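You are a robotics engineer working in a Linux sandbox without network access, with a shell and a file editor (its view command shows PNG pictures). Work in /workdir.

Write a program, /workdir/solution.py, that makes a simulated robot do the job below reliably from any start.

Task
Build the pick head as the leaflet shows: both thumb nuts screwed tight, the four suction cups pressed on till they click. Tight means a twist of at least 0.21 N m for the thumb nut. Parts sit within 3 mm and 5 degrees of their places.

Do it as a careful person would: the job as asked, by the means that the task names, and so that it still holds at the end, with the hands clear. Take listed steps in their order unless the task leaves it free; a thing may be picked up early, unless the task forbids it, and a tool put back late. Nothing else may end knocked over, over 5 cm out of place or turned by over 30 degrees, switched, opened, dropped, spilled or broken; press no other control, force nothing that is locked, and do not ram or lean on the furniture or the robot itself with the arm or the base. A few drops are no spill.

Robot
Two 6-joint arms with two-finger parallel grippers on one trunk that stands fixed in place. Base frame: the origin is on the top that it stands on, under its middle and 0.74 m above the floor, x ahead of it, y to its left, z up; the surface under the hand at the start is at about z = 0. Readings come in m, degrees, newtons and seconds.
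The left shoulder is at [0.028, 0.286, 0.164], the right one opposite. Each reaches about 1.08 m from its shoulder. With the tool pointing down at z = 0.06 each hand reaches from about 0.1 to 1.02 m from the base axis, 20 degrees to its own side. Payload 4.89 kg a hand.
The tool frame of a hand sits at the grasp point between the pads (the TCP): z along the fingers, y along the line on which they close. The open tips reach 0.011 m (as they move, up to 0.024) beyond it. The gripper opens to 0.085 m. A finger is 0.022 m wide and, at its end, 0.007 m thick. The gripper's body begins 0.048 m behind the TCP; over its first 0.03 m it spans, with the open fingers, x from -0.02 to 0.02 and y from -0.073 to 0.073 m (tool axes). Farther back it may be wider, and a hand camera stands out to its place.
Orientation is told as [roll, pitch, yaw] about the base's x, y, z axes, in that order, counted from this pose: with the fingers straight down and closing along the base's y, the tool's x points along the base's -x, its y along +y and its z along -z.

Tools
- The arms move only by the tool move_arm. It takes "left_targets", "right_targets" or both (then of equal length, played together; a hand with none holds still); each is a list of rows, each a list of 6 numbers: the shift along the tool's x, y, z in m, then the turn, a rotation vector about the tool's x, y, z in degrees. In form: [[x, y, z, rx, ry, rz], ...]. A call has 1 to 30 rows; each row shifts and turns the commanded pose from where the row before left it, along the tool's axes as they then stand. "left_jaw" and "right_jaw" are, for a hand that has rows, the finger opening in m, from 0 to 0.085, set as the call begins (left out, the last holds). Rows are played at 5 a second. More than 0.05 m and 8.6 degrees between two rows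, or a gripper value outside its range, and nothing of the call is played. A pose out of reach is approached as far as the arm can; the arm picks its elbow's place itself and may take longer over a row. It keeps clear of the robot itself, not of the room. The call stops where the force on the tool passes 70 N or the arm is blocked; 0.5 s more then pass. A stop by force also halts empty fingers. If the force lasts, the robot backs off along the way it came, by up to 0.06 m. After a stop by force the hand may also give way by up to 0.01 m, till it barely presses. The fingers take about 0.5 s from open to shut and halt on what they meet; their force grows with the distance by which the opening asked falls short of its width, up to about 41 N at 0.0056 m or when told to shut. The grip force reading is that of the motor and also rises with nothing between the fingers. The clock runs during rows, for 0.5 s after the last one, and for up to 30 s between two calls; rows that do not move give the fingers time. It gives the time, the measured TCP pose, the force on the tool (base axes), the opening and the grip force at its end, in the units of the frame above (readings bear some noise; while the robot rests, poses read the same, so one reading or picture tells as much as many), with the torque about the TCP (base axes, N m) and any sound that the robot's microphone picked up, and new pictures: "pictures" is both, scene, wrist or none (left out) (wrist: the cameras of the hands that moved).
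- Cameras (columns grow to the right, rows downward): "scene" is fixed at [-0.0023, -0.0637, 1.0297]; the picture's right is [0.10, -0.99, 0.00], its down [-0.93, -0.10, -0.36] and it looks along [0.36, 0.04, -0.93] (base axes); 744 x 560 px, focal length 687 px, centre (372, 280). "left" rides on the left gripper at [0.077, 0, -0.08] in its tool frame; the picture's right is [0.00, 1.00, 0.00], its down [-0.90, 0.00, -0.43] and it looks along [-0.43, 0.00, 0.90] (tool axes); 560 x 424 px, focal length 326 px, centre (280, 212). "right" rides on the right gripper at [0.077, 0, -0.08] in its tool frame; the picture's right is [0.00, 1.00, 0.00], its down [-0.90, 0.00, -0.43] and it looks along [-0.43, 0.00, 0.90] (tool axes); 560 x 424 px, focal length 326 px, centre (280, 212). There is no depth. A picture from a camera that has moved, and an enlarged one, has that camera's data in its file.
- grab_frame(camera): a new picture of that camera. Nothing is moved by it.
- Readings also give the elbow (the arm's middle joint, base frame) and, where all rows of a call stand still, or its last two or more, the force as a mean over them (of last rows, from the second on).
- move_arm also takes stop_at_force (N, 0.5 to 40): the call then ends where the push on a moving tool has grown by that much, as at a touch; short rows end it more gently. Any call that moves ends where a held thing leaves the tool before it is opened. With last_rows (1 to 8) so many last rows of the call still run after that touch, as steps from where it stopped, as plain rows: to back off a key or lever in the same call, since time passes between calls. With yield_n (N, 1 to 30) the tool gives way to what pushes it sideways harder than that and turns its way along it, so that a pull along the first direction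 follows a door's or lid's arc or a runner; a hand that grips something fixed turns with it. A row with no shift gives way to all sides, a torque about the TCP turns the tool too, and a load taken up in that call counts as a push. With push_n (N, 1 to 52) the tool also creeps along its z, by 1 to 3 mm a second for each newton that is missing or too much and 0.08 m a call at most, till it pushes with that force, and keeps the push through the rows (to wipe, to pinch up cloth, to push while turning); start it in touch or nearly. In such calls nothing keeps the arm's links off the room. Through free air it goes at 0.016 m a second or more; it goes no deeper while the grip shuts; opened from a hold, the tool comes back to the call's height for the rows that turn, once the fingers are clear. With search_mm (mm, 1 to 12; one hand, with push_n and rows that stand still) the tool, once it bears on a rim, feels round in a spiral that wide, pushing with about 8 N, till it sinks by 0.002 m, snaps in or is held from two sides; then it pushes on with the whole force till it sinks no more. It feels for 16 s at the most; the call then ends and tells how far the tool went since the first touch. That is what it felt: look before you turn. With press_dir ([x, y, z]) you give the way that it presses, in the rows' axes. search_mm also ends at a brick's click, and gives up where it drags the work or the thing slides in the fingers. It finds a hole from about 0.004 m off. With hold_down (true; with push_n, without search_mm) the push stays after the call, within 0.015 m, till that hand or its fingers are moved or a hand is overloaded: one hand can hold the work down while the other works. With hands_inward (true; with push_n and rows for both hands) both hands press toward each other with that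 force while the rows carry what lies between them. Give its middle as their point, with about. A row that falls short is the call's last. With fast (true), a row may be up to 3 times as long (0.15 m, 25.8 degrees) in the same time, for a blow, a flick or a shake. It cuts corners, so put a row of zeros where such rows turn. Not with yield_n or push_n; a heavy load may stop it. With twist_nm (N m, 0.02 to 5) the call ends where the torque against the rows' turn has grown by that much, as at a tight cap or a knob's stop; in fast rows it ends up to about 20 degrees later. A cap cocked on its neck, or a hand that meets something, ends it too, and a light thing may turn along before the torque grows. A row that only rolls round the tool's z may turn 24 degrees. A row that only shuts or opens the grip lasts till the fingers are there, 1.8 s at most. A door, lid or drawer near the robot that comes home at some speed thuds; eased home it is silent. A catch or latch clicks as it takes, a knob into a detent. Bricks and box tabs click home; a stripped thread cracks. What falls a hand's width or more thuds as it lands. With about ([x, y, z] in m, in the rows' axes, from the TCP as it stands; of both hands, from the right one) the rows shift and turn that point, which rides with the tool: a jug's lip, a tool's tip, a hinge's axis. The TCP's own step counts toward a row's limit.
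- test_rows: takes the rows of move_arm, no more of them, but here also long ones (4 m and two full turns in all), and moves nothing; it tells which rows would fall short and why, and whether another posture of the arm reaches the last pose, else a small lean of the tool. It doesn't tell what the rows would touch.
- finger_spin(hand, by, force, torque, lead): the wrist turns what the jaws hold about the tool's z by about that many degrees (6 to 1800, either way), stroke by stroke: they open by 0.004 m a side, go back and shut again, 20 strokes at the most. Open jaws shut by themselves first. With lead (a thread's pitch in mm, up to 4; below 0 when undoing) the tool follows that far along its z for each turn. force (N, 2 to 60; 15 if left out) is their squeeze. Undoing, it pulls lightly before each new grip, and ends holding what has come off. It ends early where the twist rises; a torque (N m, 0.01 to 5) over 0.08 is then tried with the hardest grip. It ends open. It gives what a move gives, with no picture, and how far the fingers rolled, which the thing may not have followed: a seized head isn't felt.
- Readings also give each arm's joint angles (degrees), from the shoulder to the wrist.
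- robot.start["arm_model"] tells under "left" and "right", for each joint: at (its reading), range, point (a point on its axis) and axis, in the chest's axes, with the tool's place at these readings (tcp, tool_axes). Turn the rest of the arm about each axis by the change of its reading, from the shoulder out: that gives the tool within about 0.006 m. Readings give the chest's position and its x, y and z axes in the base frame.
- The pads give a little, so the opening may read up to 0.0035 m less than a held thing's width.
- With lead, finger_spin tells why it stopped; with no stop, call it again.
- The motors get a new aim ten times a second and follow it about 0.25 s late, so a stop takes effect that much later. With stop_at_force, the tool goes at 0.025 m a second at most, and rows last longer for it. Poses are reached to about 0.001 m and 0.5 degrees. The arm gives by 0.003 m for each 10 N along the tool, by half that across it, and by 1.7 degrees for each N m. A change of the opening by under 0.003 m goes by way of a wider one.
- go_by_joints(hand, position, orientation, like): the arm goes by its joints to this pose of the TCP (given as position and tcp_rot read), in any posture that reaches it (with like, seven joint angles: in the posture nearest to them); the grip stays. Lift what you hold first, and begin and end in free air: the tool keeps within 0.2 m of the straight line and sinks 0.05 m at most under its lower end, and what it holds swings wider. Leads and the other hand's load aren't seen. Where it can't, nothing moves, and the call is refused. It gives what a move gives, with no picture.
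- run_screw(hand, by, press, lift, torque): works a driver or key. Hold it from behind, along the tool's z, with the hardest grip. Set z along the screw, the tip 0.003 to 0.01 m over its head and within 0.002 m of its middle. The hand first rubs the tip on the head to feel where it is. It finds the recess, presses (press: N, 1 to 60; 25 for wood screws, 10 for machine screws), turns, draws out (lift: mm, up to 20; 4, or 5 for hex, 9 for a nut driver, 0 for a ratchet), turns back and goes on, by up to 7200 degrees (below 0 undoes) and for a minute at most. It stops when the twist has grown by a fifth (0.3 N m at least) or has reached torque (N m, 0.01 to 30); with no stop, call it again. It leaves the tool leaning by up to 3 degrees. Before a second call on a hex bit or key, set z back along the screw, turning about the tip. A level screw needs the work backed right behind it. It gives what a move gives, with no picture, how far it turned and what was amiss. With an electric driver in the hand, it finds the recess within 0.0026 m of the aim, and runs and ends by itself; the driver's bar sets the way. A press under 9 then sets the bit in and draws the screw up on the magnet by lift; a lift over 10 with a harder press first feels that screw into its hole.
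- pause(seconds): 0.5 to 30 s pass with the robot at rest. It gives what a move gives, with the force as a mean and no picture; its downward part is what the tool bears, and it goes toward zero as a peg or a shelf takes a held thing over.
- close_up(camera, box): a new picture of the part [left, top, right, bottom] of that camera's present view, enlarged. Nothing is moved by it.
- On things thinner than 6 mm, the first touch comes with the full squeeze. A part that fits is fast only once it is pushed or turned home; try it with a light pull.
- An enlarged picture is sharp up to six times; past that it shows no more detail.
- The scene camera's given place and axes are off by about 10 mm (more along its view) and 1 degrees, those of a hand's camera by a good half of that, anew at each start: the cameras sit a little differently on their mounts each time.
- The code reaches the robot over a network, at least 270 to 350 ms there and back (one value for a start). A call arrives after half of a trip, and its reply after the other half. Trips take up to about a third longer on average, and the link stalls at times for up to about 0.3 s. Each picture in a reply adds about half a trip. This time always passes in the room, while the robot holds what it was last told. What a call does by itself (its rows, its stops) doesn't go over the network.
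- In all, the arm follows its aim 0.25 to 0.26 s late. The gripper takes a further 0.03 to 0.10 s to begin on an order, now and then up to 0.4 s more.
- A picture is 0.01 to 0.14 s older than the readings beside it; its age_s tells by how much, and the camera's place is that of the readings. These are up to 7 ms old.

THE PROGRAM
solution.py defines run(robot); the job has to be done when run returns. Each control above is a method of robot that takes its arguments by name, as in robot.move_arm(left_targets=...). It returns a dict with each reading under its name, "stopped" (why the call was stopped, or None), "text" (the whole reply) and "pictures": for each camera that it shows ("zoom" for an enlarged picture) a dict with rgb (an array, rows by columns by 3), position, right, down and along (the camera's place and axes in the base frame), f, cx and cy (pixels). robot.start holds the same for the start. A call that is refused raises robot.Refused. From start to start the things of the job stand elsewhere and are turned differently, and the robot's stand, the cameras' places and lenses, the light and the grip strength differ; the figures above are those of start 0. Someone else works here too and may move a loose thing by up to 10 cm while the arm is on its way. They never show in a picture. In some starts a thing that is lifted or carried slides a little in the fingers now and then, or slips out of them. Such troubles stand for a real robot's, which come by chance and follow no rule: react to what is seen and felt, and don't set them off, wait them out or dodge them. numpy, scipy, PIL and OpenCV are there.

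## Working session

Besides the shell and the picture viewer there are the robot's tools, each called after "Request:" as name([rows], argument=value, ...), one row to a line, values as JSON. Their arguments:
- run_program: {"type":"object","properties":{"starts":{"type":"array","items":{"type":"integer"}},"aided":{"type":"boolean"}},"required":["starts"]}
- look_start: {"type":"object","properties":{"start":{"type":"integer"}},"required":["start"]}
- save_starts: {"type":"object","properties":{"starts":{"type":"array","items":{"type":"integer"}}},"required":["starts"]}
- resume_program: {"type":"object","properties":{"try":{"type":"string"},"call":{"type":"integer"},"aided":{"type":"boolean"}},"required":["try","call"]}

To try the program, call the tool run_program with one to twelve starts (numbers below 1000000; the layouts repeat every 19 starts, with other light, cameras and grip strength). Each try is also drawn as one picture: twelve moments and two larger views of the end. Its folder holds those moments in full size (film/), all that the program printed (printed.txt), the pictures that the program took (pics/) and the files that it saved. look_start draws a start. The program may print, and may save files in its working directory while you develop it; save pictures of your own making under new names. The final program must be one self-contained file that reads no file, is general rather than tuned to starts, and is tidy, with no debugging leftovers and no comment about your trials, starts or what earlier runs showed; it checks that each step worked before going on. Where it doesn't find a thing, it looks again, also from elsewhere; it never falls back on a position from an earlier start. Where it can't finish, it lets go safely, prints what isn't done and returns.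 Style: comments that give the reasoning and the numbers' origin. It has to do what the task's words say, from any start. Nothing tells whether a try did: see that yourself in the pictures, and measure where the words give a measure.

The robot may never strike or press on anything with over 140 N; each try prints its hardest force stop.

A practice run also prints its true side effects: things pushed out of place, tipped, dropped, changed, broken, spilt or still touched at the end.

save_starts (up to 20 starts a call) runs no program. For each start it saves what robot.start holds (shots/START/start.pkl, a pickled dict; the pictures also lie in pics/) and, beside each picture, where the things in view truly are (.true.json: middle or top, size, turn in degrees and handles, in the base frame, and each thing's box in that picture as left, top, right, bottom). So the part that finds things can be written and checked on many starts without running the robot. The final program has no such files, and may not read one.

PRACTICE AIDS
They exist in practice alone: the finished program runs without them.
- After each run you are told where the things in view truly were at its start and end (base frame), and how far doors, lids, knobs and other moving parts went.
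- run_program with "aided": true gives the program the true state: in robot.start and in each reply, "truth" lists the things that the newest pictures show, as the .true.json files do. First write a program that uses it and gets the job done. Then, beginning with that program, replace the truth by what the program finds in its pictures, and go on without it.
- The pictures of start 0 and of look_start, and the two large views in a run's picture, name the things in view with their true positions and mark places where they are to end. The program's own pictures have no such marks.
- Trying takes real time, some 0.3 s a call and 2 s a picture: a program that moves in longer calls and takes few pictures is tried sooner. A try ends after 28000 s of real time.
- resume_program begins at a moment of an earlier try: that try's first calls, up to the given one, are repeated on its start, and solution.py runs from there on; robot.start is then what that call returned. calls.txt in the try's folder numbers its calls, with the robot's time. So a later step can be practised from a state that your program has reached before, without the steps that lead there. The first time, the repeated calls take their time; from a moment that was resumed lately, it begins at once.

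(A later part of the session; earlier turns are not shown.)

```bash
cd /workdir && ls -la . src dev runs && cat dev/build.sh
```

```text
.:
total 56
drwxr-xr-x  8 agent agent  4096 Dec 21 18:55 .
drwxr-xr-x 22 root  root   4096 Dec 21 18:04 ..
drwxr-xr-x  2 agent agent  4096 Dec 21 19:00 dev
drwxr-xr-x  2 agent agent  4096 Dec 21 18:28 pics
drwxr-xr-x 10 agent agent  4096 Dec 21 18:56 runs
drwxr-xr-x 21 agent agent  4096 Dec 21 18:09 shots
-rw-r--r--  1 agent agent 13370 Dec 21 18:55 solution.py
drwxr-xr-x  2 agent agent  4096 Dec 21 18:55 src
drwxr-xr-x  3 agent agent  4096 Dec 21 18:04 start0
-rw-r--r--  1 agent agent  1019 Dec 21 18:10 truth.py

dev:
total 68
drwxr-xr-x 2 agent agent 4096 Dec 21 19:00 .
drwxr-xr-x 8 agent agent 4096 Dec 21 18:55 ..
-rwxr-xr-x 1 agent agent  156 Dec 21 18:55 build.sh
-rw-r--r-- 1 agent agent  320 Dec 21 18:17 cal0.npy
-rw-r--r-- 1 agent agent 4780 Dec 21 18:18 geo.py
-rw-r--r-- 1 agent agent 1817 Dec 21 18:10 lib0.py
-rw-r--r-- 1 agent agent 2594 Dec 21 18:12 lib1.py
-rw-r--r-- 1 agent agent 4489 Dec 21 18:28 lib2.py
-rw-r--r-- 1 agent agent  466 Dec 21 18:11 mont.py
-rw-r--r-- 1 agent agent  683 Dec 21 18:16 t1.py
-rw-r--r-- 1 agent agent 1012 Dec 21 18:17 t2.py
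-rw-r--r-- 1 agent agent 1489 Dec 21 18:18 t3.py
-rw-r--r-- 1 agent agent 1712 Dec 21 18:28 t4.py
-rw-r--r-- 1 agent agent  461 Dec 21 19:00 t5.py
-rw-r--r-- 1 agent agent 2154 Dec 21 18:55 tail_reach.py

runs:
total 40
drwxr-xr-x 10 agent agent 4096 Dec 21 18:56 .
drwxr-xr-x  8 agent agent 4096 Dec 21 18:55 ..
drwxr-xr-x  4 agent agent 4096 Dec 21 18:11 002_start0
drwxr-xr-x  4 agent agent 4096 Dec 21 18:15 003_start0
drwxr-xr-x  4 agent agent 4096 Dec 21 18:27 004_start0
drwxr-xr-x  4 agent agent 4096 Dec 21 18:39 005_start0
drwxr-xr-x  4 agent agent 4096 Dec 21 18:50 006_start0
drwxr-xr-x  4 agent agent 4096 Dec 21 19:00 007_start0
drwxr-xr-x  4 agent agent 4096 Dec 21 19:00 007_start4
drwxr-xr-x  4 agent agent 4096 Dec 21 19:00 007_start5

src:
total 24
drwxr-xr-x 2 agent agent 4096 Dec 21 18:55 .
drwxr-xr-x 8 agent agent 4096 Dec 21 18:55 ..
-rw-r--r-- 1 agent agent 2775 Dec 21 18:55 10_base.py
-rw-r--r-- 1 agent agent 8441 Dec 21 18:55 30_arm.py
#!/bin/bash
cd /workdir; cat src/*.py > solution.py; for t in "$@"; do cat "$t" >> solution.py; done; python3 -m py_compile solution.py; rm -rf __pycache__
```

```bash
cd /workdir && cat src/10_base.py src/30_arm.py
```

```text
"""Builds the four-nozzle pick head in the leaflet's order.

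Four guide bushes go into the body's bores, four stems into the bushes, the
keeper plate over stems and studs, two thumb nuts onto the studs (screwed
tight) and four suction cups onto the stems (pressed till they click).

Everything is found with the two hand cameras, by matching the edges of shape
models. The cameras are first calibrated on the body. Each part is looked at
just before it is gripped, measured in the fingers before it is fitted, and
looked at again afterwards. Lengths are in metres, except in the shape tables
(millimetres); a pose is a 4 x 4 matrix in the base frame.
"""
import functools
import itertools
import math
from dataclasses import dataclass

import cv2
import numpy as np
from scipy import ndimage
from scipy.spatial.transform import Rotation

MM = 0.001
X, Y, UP = np.eye(3)


class Setback(Exception):
    """One attempt went wrong; looking again and retrying may help."""


class GiveUp(Exception):
    """The job can't be carried on."""


# ------------------------------------------------------------------ geometry

def unit(v):
    return v / np.maximum(np.linalg.norm(v, axis=-1, keepdims=True), 1e-12)


def frame(rotation=np.eye(3), place=(0, 0, 0)):
    pose = np.eye(4)
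    pose[:3, :3], pose[:3, 3] = rotation, place
    return pose


def turn(axis, degrees):
    return Rotation.from_rotvec(unit(np.asarray(axis, float)) * math.radians(degrees)).as_matrix()


def rotvec(rotation):
    return Rotation.from_matrix(rotation).as_rotvec()


def align(a, b):
    """The smallest rotation that takes direction a to direction b."""
    return Rotation.align_vectors([b], [a])[0].as_matrix()


def angle(a, b):
    return math.degrees(math.acos(np.clip(unit(a) @ unit(b), -1, 1)))


def shifted(pose, shift):
    moved = pose.copy()
    moved[..., :3, 3] += shift
    return moved


def nudged(pose, step):
    """The pose moved by step = (shift, rotation vector about its own origin)."""
    return frame(Rotation.from_rotvec(step[3:]).as_matrix() @ pose[:3, :3], pose[:3, 3] + step[:3])


def difference(pose, reference):
    """The step that nudges the reference onto the pose."""
    return np.r_[pose[:3, 3] - reference[:3, 3], rotvec(pose[:3, :3] @ reference[:3, :3].T)]


def carry(pose, points):
    """Points given in a frame (or a stack of frames), in the frame's parent."""
    return np.asarray(points) @ np.swapaxes(pose[..., :3, :3], -1, -2) + (
        pose[:3, 3] if pose.ndim == 2 else pose[..., None, :3, 3])


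def grid(*axes):
    return np.array(list(itertools.product(*axes)), float)


def span(reach, step):
    """Values from -reach to reach, with 0 among them."""
    count = int(round(reach / step))
    return np.arange(-count, count + 1) * step


# ------------------------------------------------------------ the robot's shape

FINGERS_DOWN = np.diag([-1.0, 1.0, -1.0])  # the tool's axes when its angles read zero
# The hand camera's nominal place; its axes are the picture's right, down and along.
CAMERA = frame(turn(Y, -25.5) @ turn(UP, 90), (0.077, 0, -0.08))
WIDE_OPEN = 0.085
PAD_HALF_WIDTH = 0.011


def tool_axes(roll, pitch, yaw):
    return Rotation.from_euler("xyz", [roll, pitch, yaw], degrees=True).as_matrix() @ FINGERS_DOWN


def tip_reach(jaw):
    """How far the tips lie beyond the TCP: they swing on 57 mm links, 11 mm out when open."""
    return math.sqrt(0.05715 ** 2 - (jaw / 2 - 0.0049) ** 2) - 0.0323


def chain(a, b, radius, count):
    """Spheres (x, y, z, radius) from a to b; the ends may be stacks of points."""
    share = np.linspace(0, 1, count)[:, None]
    centres = np.asarray(a, float)[..., None, :] * (1 - share) + np.asarray(b, float)[..., None, :] * share
    return np.concatenate([centres, np.full(centres.shape[:-1] + (1,), radius)], -1)


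def carry_spheres(pose, spheres):
    centres = carry(pose, spheres[:, :3])
    return np.concatenate([centres, np.broadcast_to(spheres[:, 3:], centres.shape[:-1] + (1,))], -1)


def sphere_gap(a, b):
    """Smallest gap between two (stacks of) sets of spheres."""
    between = np.linalg.norm(a[..., :, None, :3] - b[..., None, :, :3], axis=-1)
    return (between - a[..., :, None, 3] - b[..., None, :, 3]).min((-1, -2))


@functools.lru_cache(maxsize=None)
def hand_spheres(jaw, margin=None):
    """The gripper in the tool frame, after the data sheet and side views of it.

    With a margin, the fingers are given as exact surface points, widened
    sideways by that margin; without, as coarse spheres for free travel.
    """
    tip, half = tip_reach(jaw), jaw / 2
    parts = [chain((0, 0, -0.065), (0, 0, -0.085), 0.024, 2),
             chain((0, 0, -0.115), (0, 0, -0.145), 0.040, 2),
             chain((0.05, 0, -0.120), (0.083, 0, -0.105), 0.024, 2),  # camera on its stalk
             chain((-0.042, 0, -0.100), (-0.042, 0, -0.115), 0.021, 2)]  # connector box
    for side in (-1, 1):
        knuckle = (0, side * (0.047 + jaw / 10), -0.072)
        parts += [chain((0, side * (half + 0.010), tip - 0.050), knuckle, 0.015, 5),
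                  chain((0, side * (half + 0.004), tip - 0.058), (0, side * 0.015, -0.066), 0.020, 3),
                  chain(knuckle, (0, side * 0.025, -0.088), 0.018, 3)]
        if margin is None:
            parts.append(chain((0, side * (half + 0.006), tip - 0.008),
                               (0, side * (half + 0.006), tip - 0.04), 0.013, 4))
            continue
        wide = PAD_HALF_WIDTH + margin
        pad = grid(np.linspace(-wide, wide, 7), side * (half + np.array([0, 0.007 + margin])),
                   tip - np.array([0, 4, 9, 15, 22, 30, 38]) * MM)
        back = grid(np.linspace(-wide + 0.002, wide - 0.002, 5), [side * (half + 0.0135 + margin)],
                    tip - np.array([7, 12, 18, 26, 34, 42]) * MM)
        parts += [np.c_[points, np.zeros(len(points))] for points in (pad, back)]
    spheres = np.vstack(parts)
    spheres[spheres[:, 3] > 0, 3] += margin or 0
    return spheres


# The robot's own mast between the arms: foot, bracket and pole.
MAST = np.vstack([chain((0, 0, 0.01), (0, 0, 0.05), 0.05, 2),
                  chain((-0.04, 0, 0.115), (0.035, 0, 0.115), 0.032, 3),
                  chain((0, 0, 0.14), (0, 0, 0.86), 0.02, 25)])


class Linkage:
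    """Kinematics of one arm, elbow up. The left arm is the right one's mirror image."""

    # Link lengths, as the distances between the axes in robot.start["arm_model"].
    UPPER, FORE, ASIDE, WRIST, HAND = 0.425, 0.392, 0.134, 0.100, 0.242

    def __init__(self, name, start):
        model = start["arm_model"][name]
        self.side = 1 if name == "right" else -1
        self.base = np.add(model["point"][0], start["chest position"])
        limits = np.radians(np.delete(model["range"], 2, axis=0))  # the third entry is no joint
        self.limits = limits + np.radians([1.0, -1.0])

    def _plane(self, swing):
        cos, sin, zero = np.cos(swing), np.sin(swing), np.zeros_like(swing)
        return np.stack([cos, self.side * sin, zero], -1), np.stack([-sin, self.side * cos, zero], -1)

    def _skeleton(self, q):
        out, across = self._plane(q[..., 0])
        lift, bend, tip, sway = (q[..., i, None] for i in range(1, 5))
        elbow = self.base + self.UPPER * (np.sin(lift) * out + np.cos(lift) * UP)
        wrist = elbow + self.FORE * (np.sin(lift + bend) * out + np.cos(lift + bend) * UP)
        lean = lift + bend - tip
        link = np.cos(lean) * out - np.sin(lean) * UP
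        z = np.cos(sway) * across - np.sin(sway) * (np.sin(lean) * out + np.cos(lean) * UP)
        return across, elbow, wrist, link, z

    def forward(self, q):
        across, _, wrist, link, z = self._skeleton(q)
        x = -np.cos(q[..., 5:]) * link - self.side * np.sin(q[..., 5:]) * np.cross(z, link)
        place = wrist + self.ASIDE * across + self.WRIST * link + self.HAND * z
        pose = np.zeros(q.shape[:-1] + (4, 4))
        pose[..., :3, :], pose[..., 3, 3] = np.stack([x, np.cross(z, x), z, place], -1), 1
        return pose

    def inverse(self, pose):
        """Joint angles for (a stack of) tool poses, and whether the arm can take them."""
        x, z = pose[..., :3, 0], pose[..., :3, 2]
        centre = pose[..., :3, 3] - self.HAND * z - self.base
        radius = np.hypot(centre[..., 0], centre[..., 1])
        swing = (np.arctan2(self.side * centre[..., 1], centre[..., 0])
                 - np.arcsin(self.ASIDE / np.maximum(radius, self.ASIDE)))
        out, across = self._plane(swing)
        sway = np.arccos(np.clip((z * across).sum(-1), -1, 1))
        lean = np.arctan2(-(z * out).sum(-1), -z[..., 2])
        link = np.cos(lean)[..., None] * out - np.sin(lean)[..., None] * UP
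        wrist = centre - self.WRIST * link
        ahead, above = (wrist * out).sum(-1), wrist[..., 2]
        cos_bend = (ahead ** 2 + above ** 2 - self.UPPER ** 2 - self.FORE ** 2) / (2 * self.UPPER * self.FORE)
        bend = np.arccos(np.clip(cos_bend, -1, 1))
        lift = np.arctan2(ahead, above) - np.arctan2(self.FORE * np.sin(bend),
                                                     self.UPPER + self.FORE * np.cos(bend))
        roll = self.side * np.arctan2(-(x * np.cross(z, link)).sum(-1), -(x * link).sum(-1))
        q = np.stack([swing, lift, bend, lift + bend - lean, sway, roll], -1)
        # The last three terms keep clear of the singular postures of shoulder, elbow and wrist.
        able = (((q > self.limits[:, 0]) & (q < self.limits[:, 1])).all(-1)
                & (radius > self.ASIDE + 0.015) & (cos_bend < 0.97) & (np.sin(sway) > 0.3))
        return q, able

    def spheres(self, q):
        """The links as spheres: (pedestal to elbow, forearm, wrist)."""
        across, elbow, wrist, link, z = self._skeleton(q)
        base = np.broadcast_to(self.base, across.shape)
        corner = wrist + self.ASIDE * across
        centre = corner + self.WRIST * link
        root = [chain(base - 0.15 * UP, base - 0.12 * UP, 0.072, 2),
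                chain(base - 0.08 * UP, base + 0.01 * UP, 0.062, 3),
                chain(base + 0.04 * across, base + 0.15 * across, 0.062, 4),
                chain(base + 0.138 * across, elbow + 0.138 * across, 0.055, 12),
                chain(elbow + 0.02 * across, elbow + 0.15 * across, 0.06, 4)]
        hand = [chain(wrist - 0.005 * across, corner, 0.042, 5),
                chain(corner - 0.015 * link, centre, 0.042, 4),
                chain(centre - 0.02 * z, centre + 0.08 * z, 0.042, 4)]
        return (np.concatenate(root, -2), chain(elbow + 0.007 * across, wrist + 0.007 * across, 0.043, 12),
                np.concatenate(hand, -2))

    def all_spheres(self, q, jaw):
        return np.concatenate([*self.spheres(q), carry_spheres(self.forward(q), hand_spheres(jaw))], -2)

    def own_gap(self, q, jaw):
        """How far the moving links stay from this arm's other links and from the mast."""
        root, fore, wrist = self.spheres(q)
        gripper = carry_spheres(self.forward(q), hand_spheres(jaw))
        hand = np.concatenate([wrist, gripper], -2)
        return np.min([sphere_gap(hand, root), sphere_gap(gripper, fore),
                       sphere_gap(np.concatenate([root, fore, hand], -2), MAST)], axis=0)
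```

```bash
cd /workdir && cat dev/geo.py dev/lib1.py dev/lib2.py truth.py dev/mont.py
```

```text
import numpy as np, cv2, pickle, sys
from scipy.spatial.transform import Rotation as Rot
from scipy.optimize import least_squares
sys.path.insert(0,'/workdir/dev')
from lib1 import rpy2R
np.set_printoptions(precision=4,suppress=True,linewidth=170)
a=np.radians(25.5)
MR=np.array([[0,1,0],[-np.cos(a),0,-np.sin(a)],[-np.sin(a),0,np.cos(a)]]).T  # cam axes in tool
MT=np.array([0.077,0,-0.08])
def load(f,h=None,src='cam'):
    d=pickle.load(open(f,'rb')); k=list(d['pictures'])[0]; p=d['pictures'][k]
    v=dict(p); v['h']=h or k; v['img']=cv2.GaussianBlur(p['rgb'].astype(np.float32),(0,0),0.7)
    A=np.array([p['right'],p['down'],p['along']]).T; U,_,Vt=np.linalg.svd(A); v['R']=U@Vt; v['C']=np.array(p['position'])
    if src=='tool':
        R=rpy2R(d[v['h']+'_tcp_rot']); v['R']=R@MR; v['C']=np.array(d[v['h']+'_position'])+R@MT
    if src=='mix':
        v['C']=np.array(d[v['h']+'_position'])+v['R']@MR.T@MT
    return v
def proj(v,P,m):
    R=v['R']@Rot.from_rotvec(m[3:6]).as_matrix(); C=v['C']+v['R']@m[:3]
    q=(P-C)@R; x=q[:,:2]/q[:,2:]
    if len(m)>6: x=x*(1+m[6]+m[7]*(x**2).sum(1,keepdims=True))
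    return x*v['f']+[v['cx']-.5,v['cy']-.5]
def edges(v,uv,n,rng):
    s=np.arange(-rng-1,rng+1.01,0.5,dtype=np.float32); t=np.stack([-n[:,1],n[:,0]],1)
    pr=0
    for k in(-1,0,1):
        g=(uv+k*t)[:,None]+s[None,:,None]*n[:,None]
        pr=pr+cv2.remap(v['img'],g[...,0].astype(np.float32),g[...,1].astype(np.float32),cv2.INTER_CUBIC,borderMode=cv2.BORDER_REPLICATE)/3
    G=np.linalg.norm(pr[:,2:]-pr[:,:-2],axis=2); s=s[1:-1]
    pk=(G[:,1:-1]>=G[:,2:])&(G[:,1:-1]>G[:,:-2])
    sc=np.where(pk,G[:,1:-1]*np.exp(-.5*(s[1:-1]/rng*1.3)**2),0); i=sc.argmax(1)+1; r=np.arange(len(uv))
    a,b,c=G[r,i-1],G[r,i],G[r,i+1]
    off=s[i]+0.5*np.clip(0.5*(a-c)/np.minimum(a-2*b+c,-1e-6),-1,1)
    H,W=v['img'].shape[:2]
    ok=(sc.max(1)>6)&(uv[:,0]>3)&(uv[:,0]<W-4)&(uv[:,1]>3)&(uv[:,1]<H-4)
    return uv+off[:,None]*n,ok
def circ(c,r,n=32):
    t=np.linspace(0,2*np.pi,n,endpoint=False); d=np.stack([np.cos(t),np.sin(t),0*t],1)
    return np.array(c)+r*d, np.stack([-d[:,1],d[:,0],0*t],1)
def line(a,b,n):
    a,b=np.array(a,float),np.array(b,float); t=np.linspace(.05,.95,n)[:,None]
    return a+t*(b-a), np.tile((b-a)/np.linalg.norm(b-a),(n,1))
def rect(L,W,z,n=30,m=8):
    return [line([-L/2,s*W/2,z],[L/2,s*W/2,z],n) for s in(-1,1)]+[line([s*L/2,-W/2,z],[s*L/2,W/2,z],m) for s in(-1,1)]
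def place(parts,x,y,yaw):
    R=Rot.from_rotvec([0,0,yaw]).as_matrix()
    return np.vstack([p for p,_ in parts])@R.T+[x,y,0], np.vstack([t for _,t in parts])@R.T
def fit(views,model,mount,x,rngs,prior=None,verbose=True):
    for rng in rngs:
        obs=[]
        for v in views:
            P,T=model(x,v); m=mount(x,v); uv=proj(v,P,m); t=proj(v,P+1e-4*T,m)-uv; t/=np.linalg.norm(t,axis=1,keepdims=True)
            n=np.stack([t[:,1],-t[:,0]],1); q,ok=edges(v,uv,n,rng); obs.append((q,n,ok))
        def res(x,split=False):
            r=[(((proj(v,model(x,v)[0],mount(x,v))-q)*n).sum(1))[ok] for v,(q,n,ok) in zip(views,obs)]
            return r if split else np.concatenate(r+([prior(x)] if prior else []))
        x=least_squares(res,x,loss=lambda z,N=sum(o[2].sum() for o in obs):np.where(np.arange(len(z))<N,[np.log1p(z),1/(1+z),-1/(1+z)**2],[z,1+0*z,0*z]),f_scale=max(0.3,rng/6),x_scale=1e-3,max_nfev=15).x
    if verbose: print('med res',np.array([np.median(np.abs(r)) for r in res(x,True)]).round(2))
    return x
def draw(v,P,m,name,sc=2):
    im=cv2.resize(v['rgb'],None,fx=sc,fy=sc,interpolation=cv2.INTER_CUBIC)[...,::-1].copy()
    for u in proj(v,P,m): cv2.circle(im,tuple(np.round((u+.5)*sc-.5).astype(int)),1,(0,255,0),-1)
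    cv2.imwrite(name,im)
M0={'right':np.array([0.05,-5.783,5.893,-4.157,-5.43,-4.186])/1000,'left':np.array([1.457,1.565,-5.148,1.927,2.827,-2.213])/1000}
def cam(v,m): return v['C']+v['R']@m[:3]
def rev(prof,rings,O,ax,C,n=36,keep=None):
    prof=np.array(prof,float); ax=np.array(ax,float)/np.linalg.norm(ax); c=C-O; h=c@ax; e1=c-h*ax; d=np.linalg.norm(e1); e1/=d; e2=np.cross(ax,e1)
    parts=[circ([0,0,z],r,n) for z,r in list(prof)+list(rings)]
    for (z0,r0),(z1,r1) in zip(prof[:-1],prof[1:]):
        if abs(z1-z0)<2e-5: continue
        cs=np.clip((r0+(r1-r0)/(z1-z0)*(h-z0))/d,-1,1)
        for s in(-1,1):
            u=np.array([cs,s*np.sqrt(1-cs*cs),0]); parts.append(line(r0*u+[0,0,z0],r1*u+[0,0,z1],8))
    P=np.vstack([p for p,_ in parts]);T=np.vstack([t for _,t in parts])
    D=np.array([d,0,h])-P; D/=np.linalg.norm(D,axis=1,keepdims=True)
    Q=P[:,None]+np.arange(0.0005,0.05,0.0005)[None,:,None]*D[:,None]
    vis=~(np.hypot(Q[...,0],Q[...,1])<np.interp(Q[...,2],prof[:,0],prof[:,1],left=0,right=0)-1e-4).any(1)
    B=np.array([e1,e2,ax])
    if keep is not None: vis=keep
    return O+P[vis]@B,T[vis]@B,vis
import numpy as np, math, pickle, time
from scipy.spatial.transform import Rotation as Rot
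from PIL import Image
R0=np.diag([-1.,1.,-1.])
def rpy2R(r): return Rot.from_euler('xyz',r,degrees=True).as_matrix()@R0
def R2rpy(R): return Rot.from_matrix(R@R0.T).as_euler('xyz',degrees=True)
class Bot:
    def __init__(s,robot):
        s.r=robot; s.last=robot.start; s.n=0
        s.cmd={h:s.pose(h) for h in('left','right')}
    def pose(s,h): return np.array(s.last[h+'_position']), rpy2R(s.last[h+'_tcp_rot'])
    def rows(s,h,p,R,step=0.045,ang=8):
        p0,Ra=s.cmd[h]
        rv=Rot.from_matrix(Ra.T@R).as_rotvec()
        n=max(1,math.ceil(np.linalg.norm(p-p0)/step),math.ceil(np.degrees(np.linalg.norm(rv))/ang))
        out=[];Rc=Ra
        for i in range(n):
            out.append([*map(float,Rc.T@(p-p0)/n),*map(float,np.degrees(rv)/n)])
            Rc=Rc@Rot.from_rotvec(rv/n).as_matrix()
        return out
    def rep(s,h,tag=''):
        l=s.last; p,R=s.cmd[h]
        print(tag,h,np.round(p,4),'err',np.round((np.array(l[h+'_position'])-p)*1000,1),np.round(np.degrees(Rot.from_matrix(rpy2R(l[h+'_tcp_rot'])@R.T).as_rotvec()),2),'F',l[h+'_wrist_force'],'op',l[h+'_opening'],l[h+'_finger_force'],'t',l['time_s'],l['stopped'])
    def go(s,h,p,rpy=(0,0,0),jaw=None,step=0.045,hold=0,**k):
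        R=rpy2R(rpy) if np.ndim(rpy)==1 else rpy
        p=np.array(p,float)
        rows=s.rows(h,p,R,step)+[[0.]*6]*hold
        while rows:
            a={h+'_targets':rows[:30]}; rows=rows[30:]
            if jaw is not None: a[h+'_jaw']=jaw
            s.last=s.r.move_arm(**a,**k)
        s.cmd[h]=(p,R)
        s.rep(h,'go')
        return s.last
    def pause(s,h,t):
        s.last=s.r.pause(seconds=t); s.rep(h,'pause')
    def save(s,rep,name):
        for c,p in rep['pictures'].items():
            Image.fromarray(p['rgb']).save(f'{name}_{c}.png')
        pickle.dump({k:v for k,v in rep.items()},open(f'{name}.pkl','wb'))
    def shot(s,c,name):
        rep=s.r.grab_frame(camera=c); s.save(rep,name); return rep['pictures'][c]
    def zoom(s,c,box,name):
        rep=s.r.close_up(camera=c,box=[int(b) for b in box]); s.save(rep,name); return rep
    def zoomat(s,c,P,half,name):
        p,R=s.pose(c); C=p+R@[0.077,0,-0.08]; d=R.T@(np.array(P)-C)
        z=d@[-0.4305,0,0.9026]; u=280+326.5*d[1]/z; v=212+326.5*(d@[-0.9026,0,-0.4305])/z
        w=half*326.5/z
        return s.zoom(c,[max(0,u-w*1.32),max(0,v-w),min(560,u+w*1.32),min(424,v+w)],name)
def aim(P,dist,pitch,yaw):
    R=rpy2R([0,pitch,yaw]); C=np.array(P)-dist*R@[-0.4305,0,0.9026]
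    return C-R@[0.077,0,-0.08],R
import numpy as np, math, pickle, time
from scipy.spatial.transform import Rotation as Rot
from PIL import Image
R0=np.diag([-1.,1.,-1.])
def rpy2R(r): return Rot.from_euler('xyz',r,degrees=True).as_matrix()@R0
def R2rpy(R): return Rot.from_matrix(R@R0.T).as_euler('xyz',degrees=True)
class Bot:
    def __init__(s,robot):
        s.r=robot; s.last=robot.start; s.n=0
        s.cmd={h:s.pose(h) for h in('left','right')}
    def pose(s,h): return np.array(s.last[h+'_position']), rpy2R(s.last[h+'_tcp_rot'])
    def rows(s,h,p,R,step=0.045,ang=8):
        p0,Ra=s.cmd[h]
        rv=Rot.from_matrix(Ra.T@R).as_rotvec()
        n=max(1,math.ceil(np.linalg.norm(p-p0)/step),math.ceil(np.degrees(np.linalg.norm(rv))/ang))
        out=[];Rc=Ra
        for i in range(n):
            out.append([*map(float,Rc.T@(p-p0)/n),*map(float,np.degrees(rv)/n)])
            Rc=Rc@Rot.from_rotvec(rv/n).as_matrix()
        return out
    def rep(s,h,tag=''):
        l=s.last; p,R=s.cmd[h]
        print(tag,h,np.round(p,4),'err',np.round((np.array(l[h+'_position'])-p)*1000,1),np.round(np.degrees(Rot.from_matrix(rpy2R(l[h+'_tcp_rot'])@R.T).as_rotvec()),2),'F',l[h+'_wrist_force'],'op',l[h+'_opening'],l[h+'_finger_force'],'t',l['time_s'],l['stopped'])
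    def go(s,h,p,rpy=(0,0,0),jaw=None,step=0.045,hold=0,**k):
        R=rpy2R(rpy) if np.ndim(rpy)==1 else rpy
        p=np.array(p,float)
        rows=s.rows(h,p,R,step)+[[0.]*6]*hold
        while rows:
            a={h+'_targets':rows[:30]}; rows=rows[30:]
            if jaw is not None: a[h+'_jaw']=jaw
            s.last=s.r.move_arm(**a,**k)
        s.cmd[h]=(p,R)
        s.rep(h,'go')
        return s.last
    def pause(s,h,t):
        s.last=s.r.pause(seconds=t); s.rep(h,'pause')
    def save(s,rep,name):
        for c,p in rep['pictures'].items():
            Image.fromarray(p['rgb']).save(f'{name}_{c}.png')
        pickle.dump({k:v for k,v in rep.items()},open(f'{name}.pkl','wb'))
    def shot(s,c,name):
        rep=s.r.grab_frame(camera=c); s.save(rep,name); return rep['pictures'][c]
    def zoom(s,c,box,name):
        rep=s.r.close_up(camera=c,box=[int(b) for b in box]); s.save(rep,name); return rep
    def zoomat(s,c,P,half,name):
        p,R=s.pose(c); C=p+R@[0.077,0,-0.08]; d=R.T@(np.array(P)-C)
        z=d@[-0.4305,0,0.9026]; u=280+326.5*d[1]/z; v=212+326.5*(d@[-0.9026,0,-0.4305])/z
        w=half*326.5/z
        return s.zoom(c,[max(0,u-w*1.32),max(0,v-w),min(560,u+w*1.32),min(424,v+w)],name)
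def aim(P,dist,pitch,yaw):
    R=rpy2R([0,pitch,yaw]); C=np.array(P)-dist*R@[-0.4305,0,0.9026]
    return C-R@[0.077,0,-0.08],R
BX,BY=0.280,-0.095
def brief(l):
    keep=[x for x in l['text'].split('\n') if not any(x.startswith(k) for k in('left_','right_','chest','time_s','truth','left joints','right joints'))]
    if keep: print('   TEXT',keep)
class B2(Bot):
    def go(s,h,p,rpy=(0,0,0),**k):
        l=Bot.go(s,h,p,rpy,**k); brief(l)
        if l['stopped']: s.cmd[h]=s.pose(h)
        return l
    def sync(s,h): s.cmd[h]=s.pose(h)
    def fine(s,h,p,rpy,**k):
        s.go(h,p,rpy,hold=2,**k)
        if np.linalg.norm(s.pose(h)[0]-p)>0.0012: s.sync(h); s.go(h,p,rpy,hold=2)
    def raw(s,h,rows,**k):
        s.last=s.r.move_arm(**{h+'_targets':rows},**k); s.sync(h); s.rep(h,'raw'); brief(s.last); print('   torque',s.last[h+'_wrist_torque']); return s.last
def show(b,h,name,zc):
    o='right' if h=='left' else 'left'; sg=1 if h=='left' else -1
    P=np.array([0.33,sg*0.08,0.33])
    b.go(h,P,[0,0,0 if 0 else -90*sg*0+0]); b.go(h,P,[0,0,-90*sg],hold=2)
    b.zoomat(h,P-[0,0,zc],0.025,name+'_hand')
    for tag,pit in(('side',-64.5),('low',-90)):
        p,R=aim(P-[0,0,zc],0.24,pit,90*sg)
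        b.go(o,p,R,hold=3); b.zoomat(o,P-[0,0,zc],0.022 if name!='stem' else 0.038,name+'_'+tag); b.save(b.last,name+'_'+tag+'_r')
    b.go(o,[0.35,-sg*0.4,0.35])
def pick(b,h,xy,z,yaw,jaw):
    b.go(h,[*xy,0.2],[0,0,yaw],jaw=jaw); b.fine(h,np.array([*xy,z+0.04]),[0,0,yaw]); b.go(h,[*xy,z],[0,0,yaw],step=0.02)
    b.go(h,[*xy,z],[0,0,yaw],jaw=0.0); b.go(h,[*xy,0.2],[0,0,yaw])
def insert(b,h,xy,z0,z1,yaw,jaw,push=10):
    b.go(h,[*xy,0.2],[0,0,yaw]); b.fine(h,np.array([*xy,z0+0.006]),[0,0,yaw])
    b.go(h,[*xy,z1-0.002],[0,0,yaw],step=0.004,stop_at_force=6); print('  left',round((b.pose(h)[0][2]-z1)*1000,1))
    if b.pose(h)[0][2]-z1>0.002:
        b.raw(h,[[0]*6]*3,push_n=push,search_mm=4); print('  left',round((b.pose(h)[0][2]-z1)*1000,1))
    b.raw(h,[[0]*6],**{h+'_jaw':jaw}); b.go(h,[*xy,0.2],[0,0,yaw])
import json,glob,pickle
import numpy as np
def things(i):
    out=[]
    for c in ['scene','left','right']:
        for t in json.load(open(f'shots/{i}/pics/000_{c}.true.json'))['things']:
            if not any(o['name']==t['name'] and o['centre']==t['centre'] for o in out): out.append(t)
    return out
if __name__=='__main__':
  for i in range(19):
    d=pickle.load(open(f'shots/{i}/start.pkl','rb'))
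    p=d['pictures']['scene']
    print('==',i,'cam',np.round(p['position'],2),np.round(p['along'],2),p['f'],p['rgb'].shape,'L',d['left_position'],d['left_tcp_rot'],'R',d['right_position'],d['right_tcp_rot'],'chest',d['chest position'], d['pictures']['left']['f'],d['pictures']['right']['f'])
    print('  base',d['arm_model']['left']['point'][0],d['arm_model']['right']['point'][0])
    T=things(i)
    for n in sorted(set(t['name'] for t in T)):
        print('  ',n,[(*t['centre'],)+((t['yaw'],) if n in('keeper plate','leaflet') else ())+(('tilt',t['tilt'],) if t['tilt'] else ()) for t in T if t['name']==n])
import sys
from PIL import Image
# mont.py out cols scale files...
out,cols,sc=sys.argv[1],int(sys.argv[2]),float(sys.argv[3])
ims=[Image.open(f).convert('RGB') for f in sys.argv[4:]]
ims=[i.resize((int(i.width*sc),int(i.height*sc)),Image.LANCZOS) if sc!=1 else i for i in ims]
w=max(i.width for i in ims);h=max(i.height for i in ims)
W=Image.new('RGB',(w*cols,h*((len(ims)+cols-1)//cols)))
for j,i in enumerate(ims): W.paste(i,((j%cols)*w,(j//cols)*h))
W.save(out)
```

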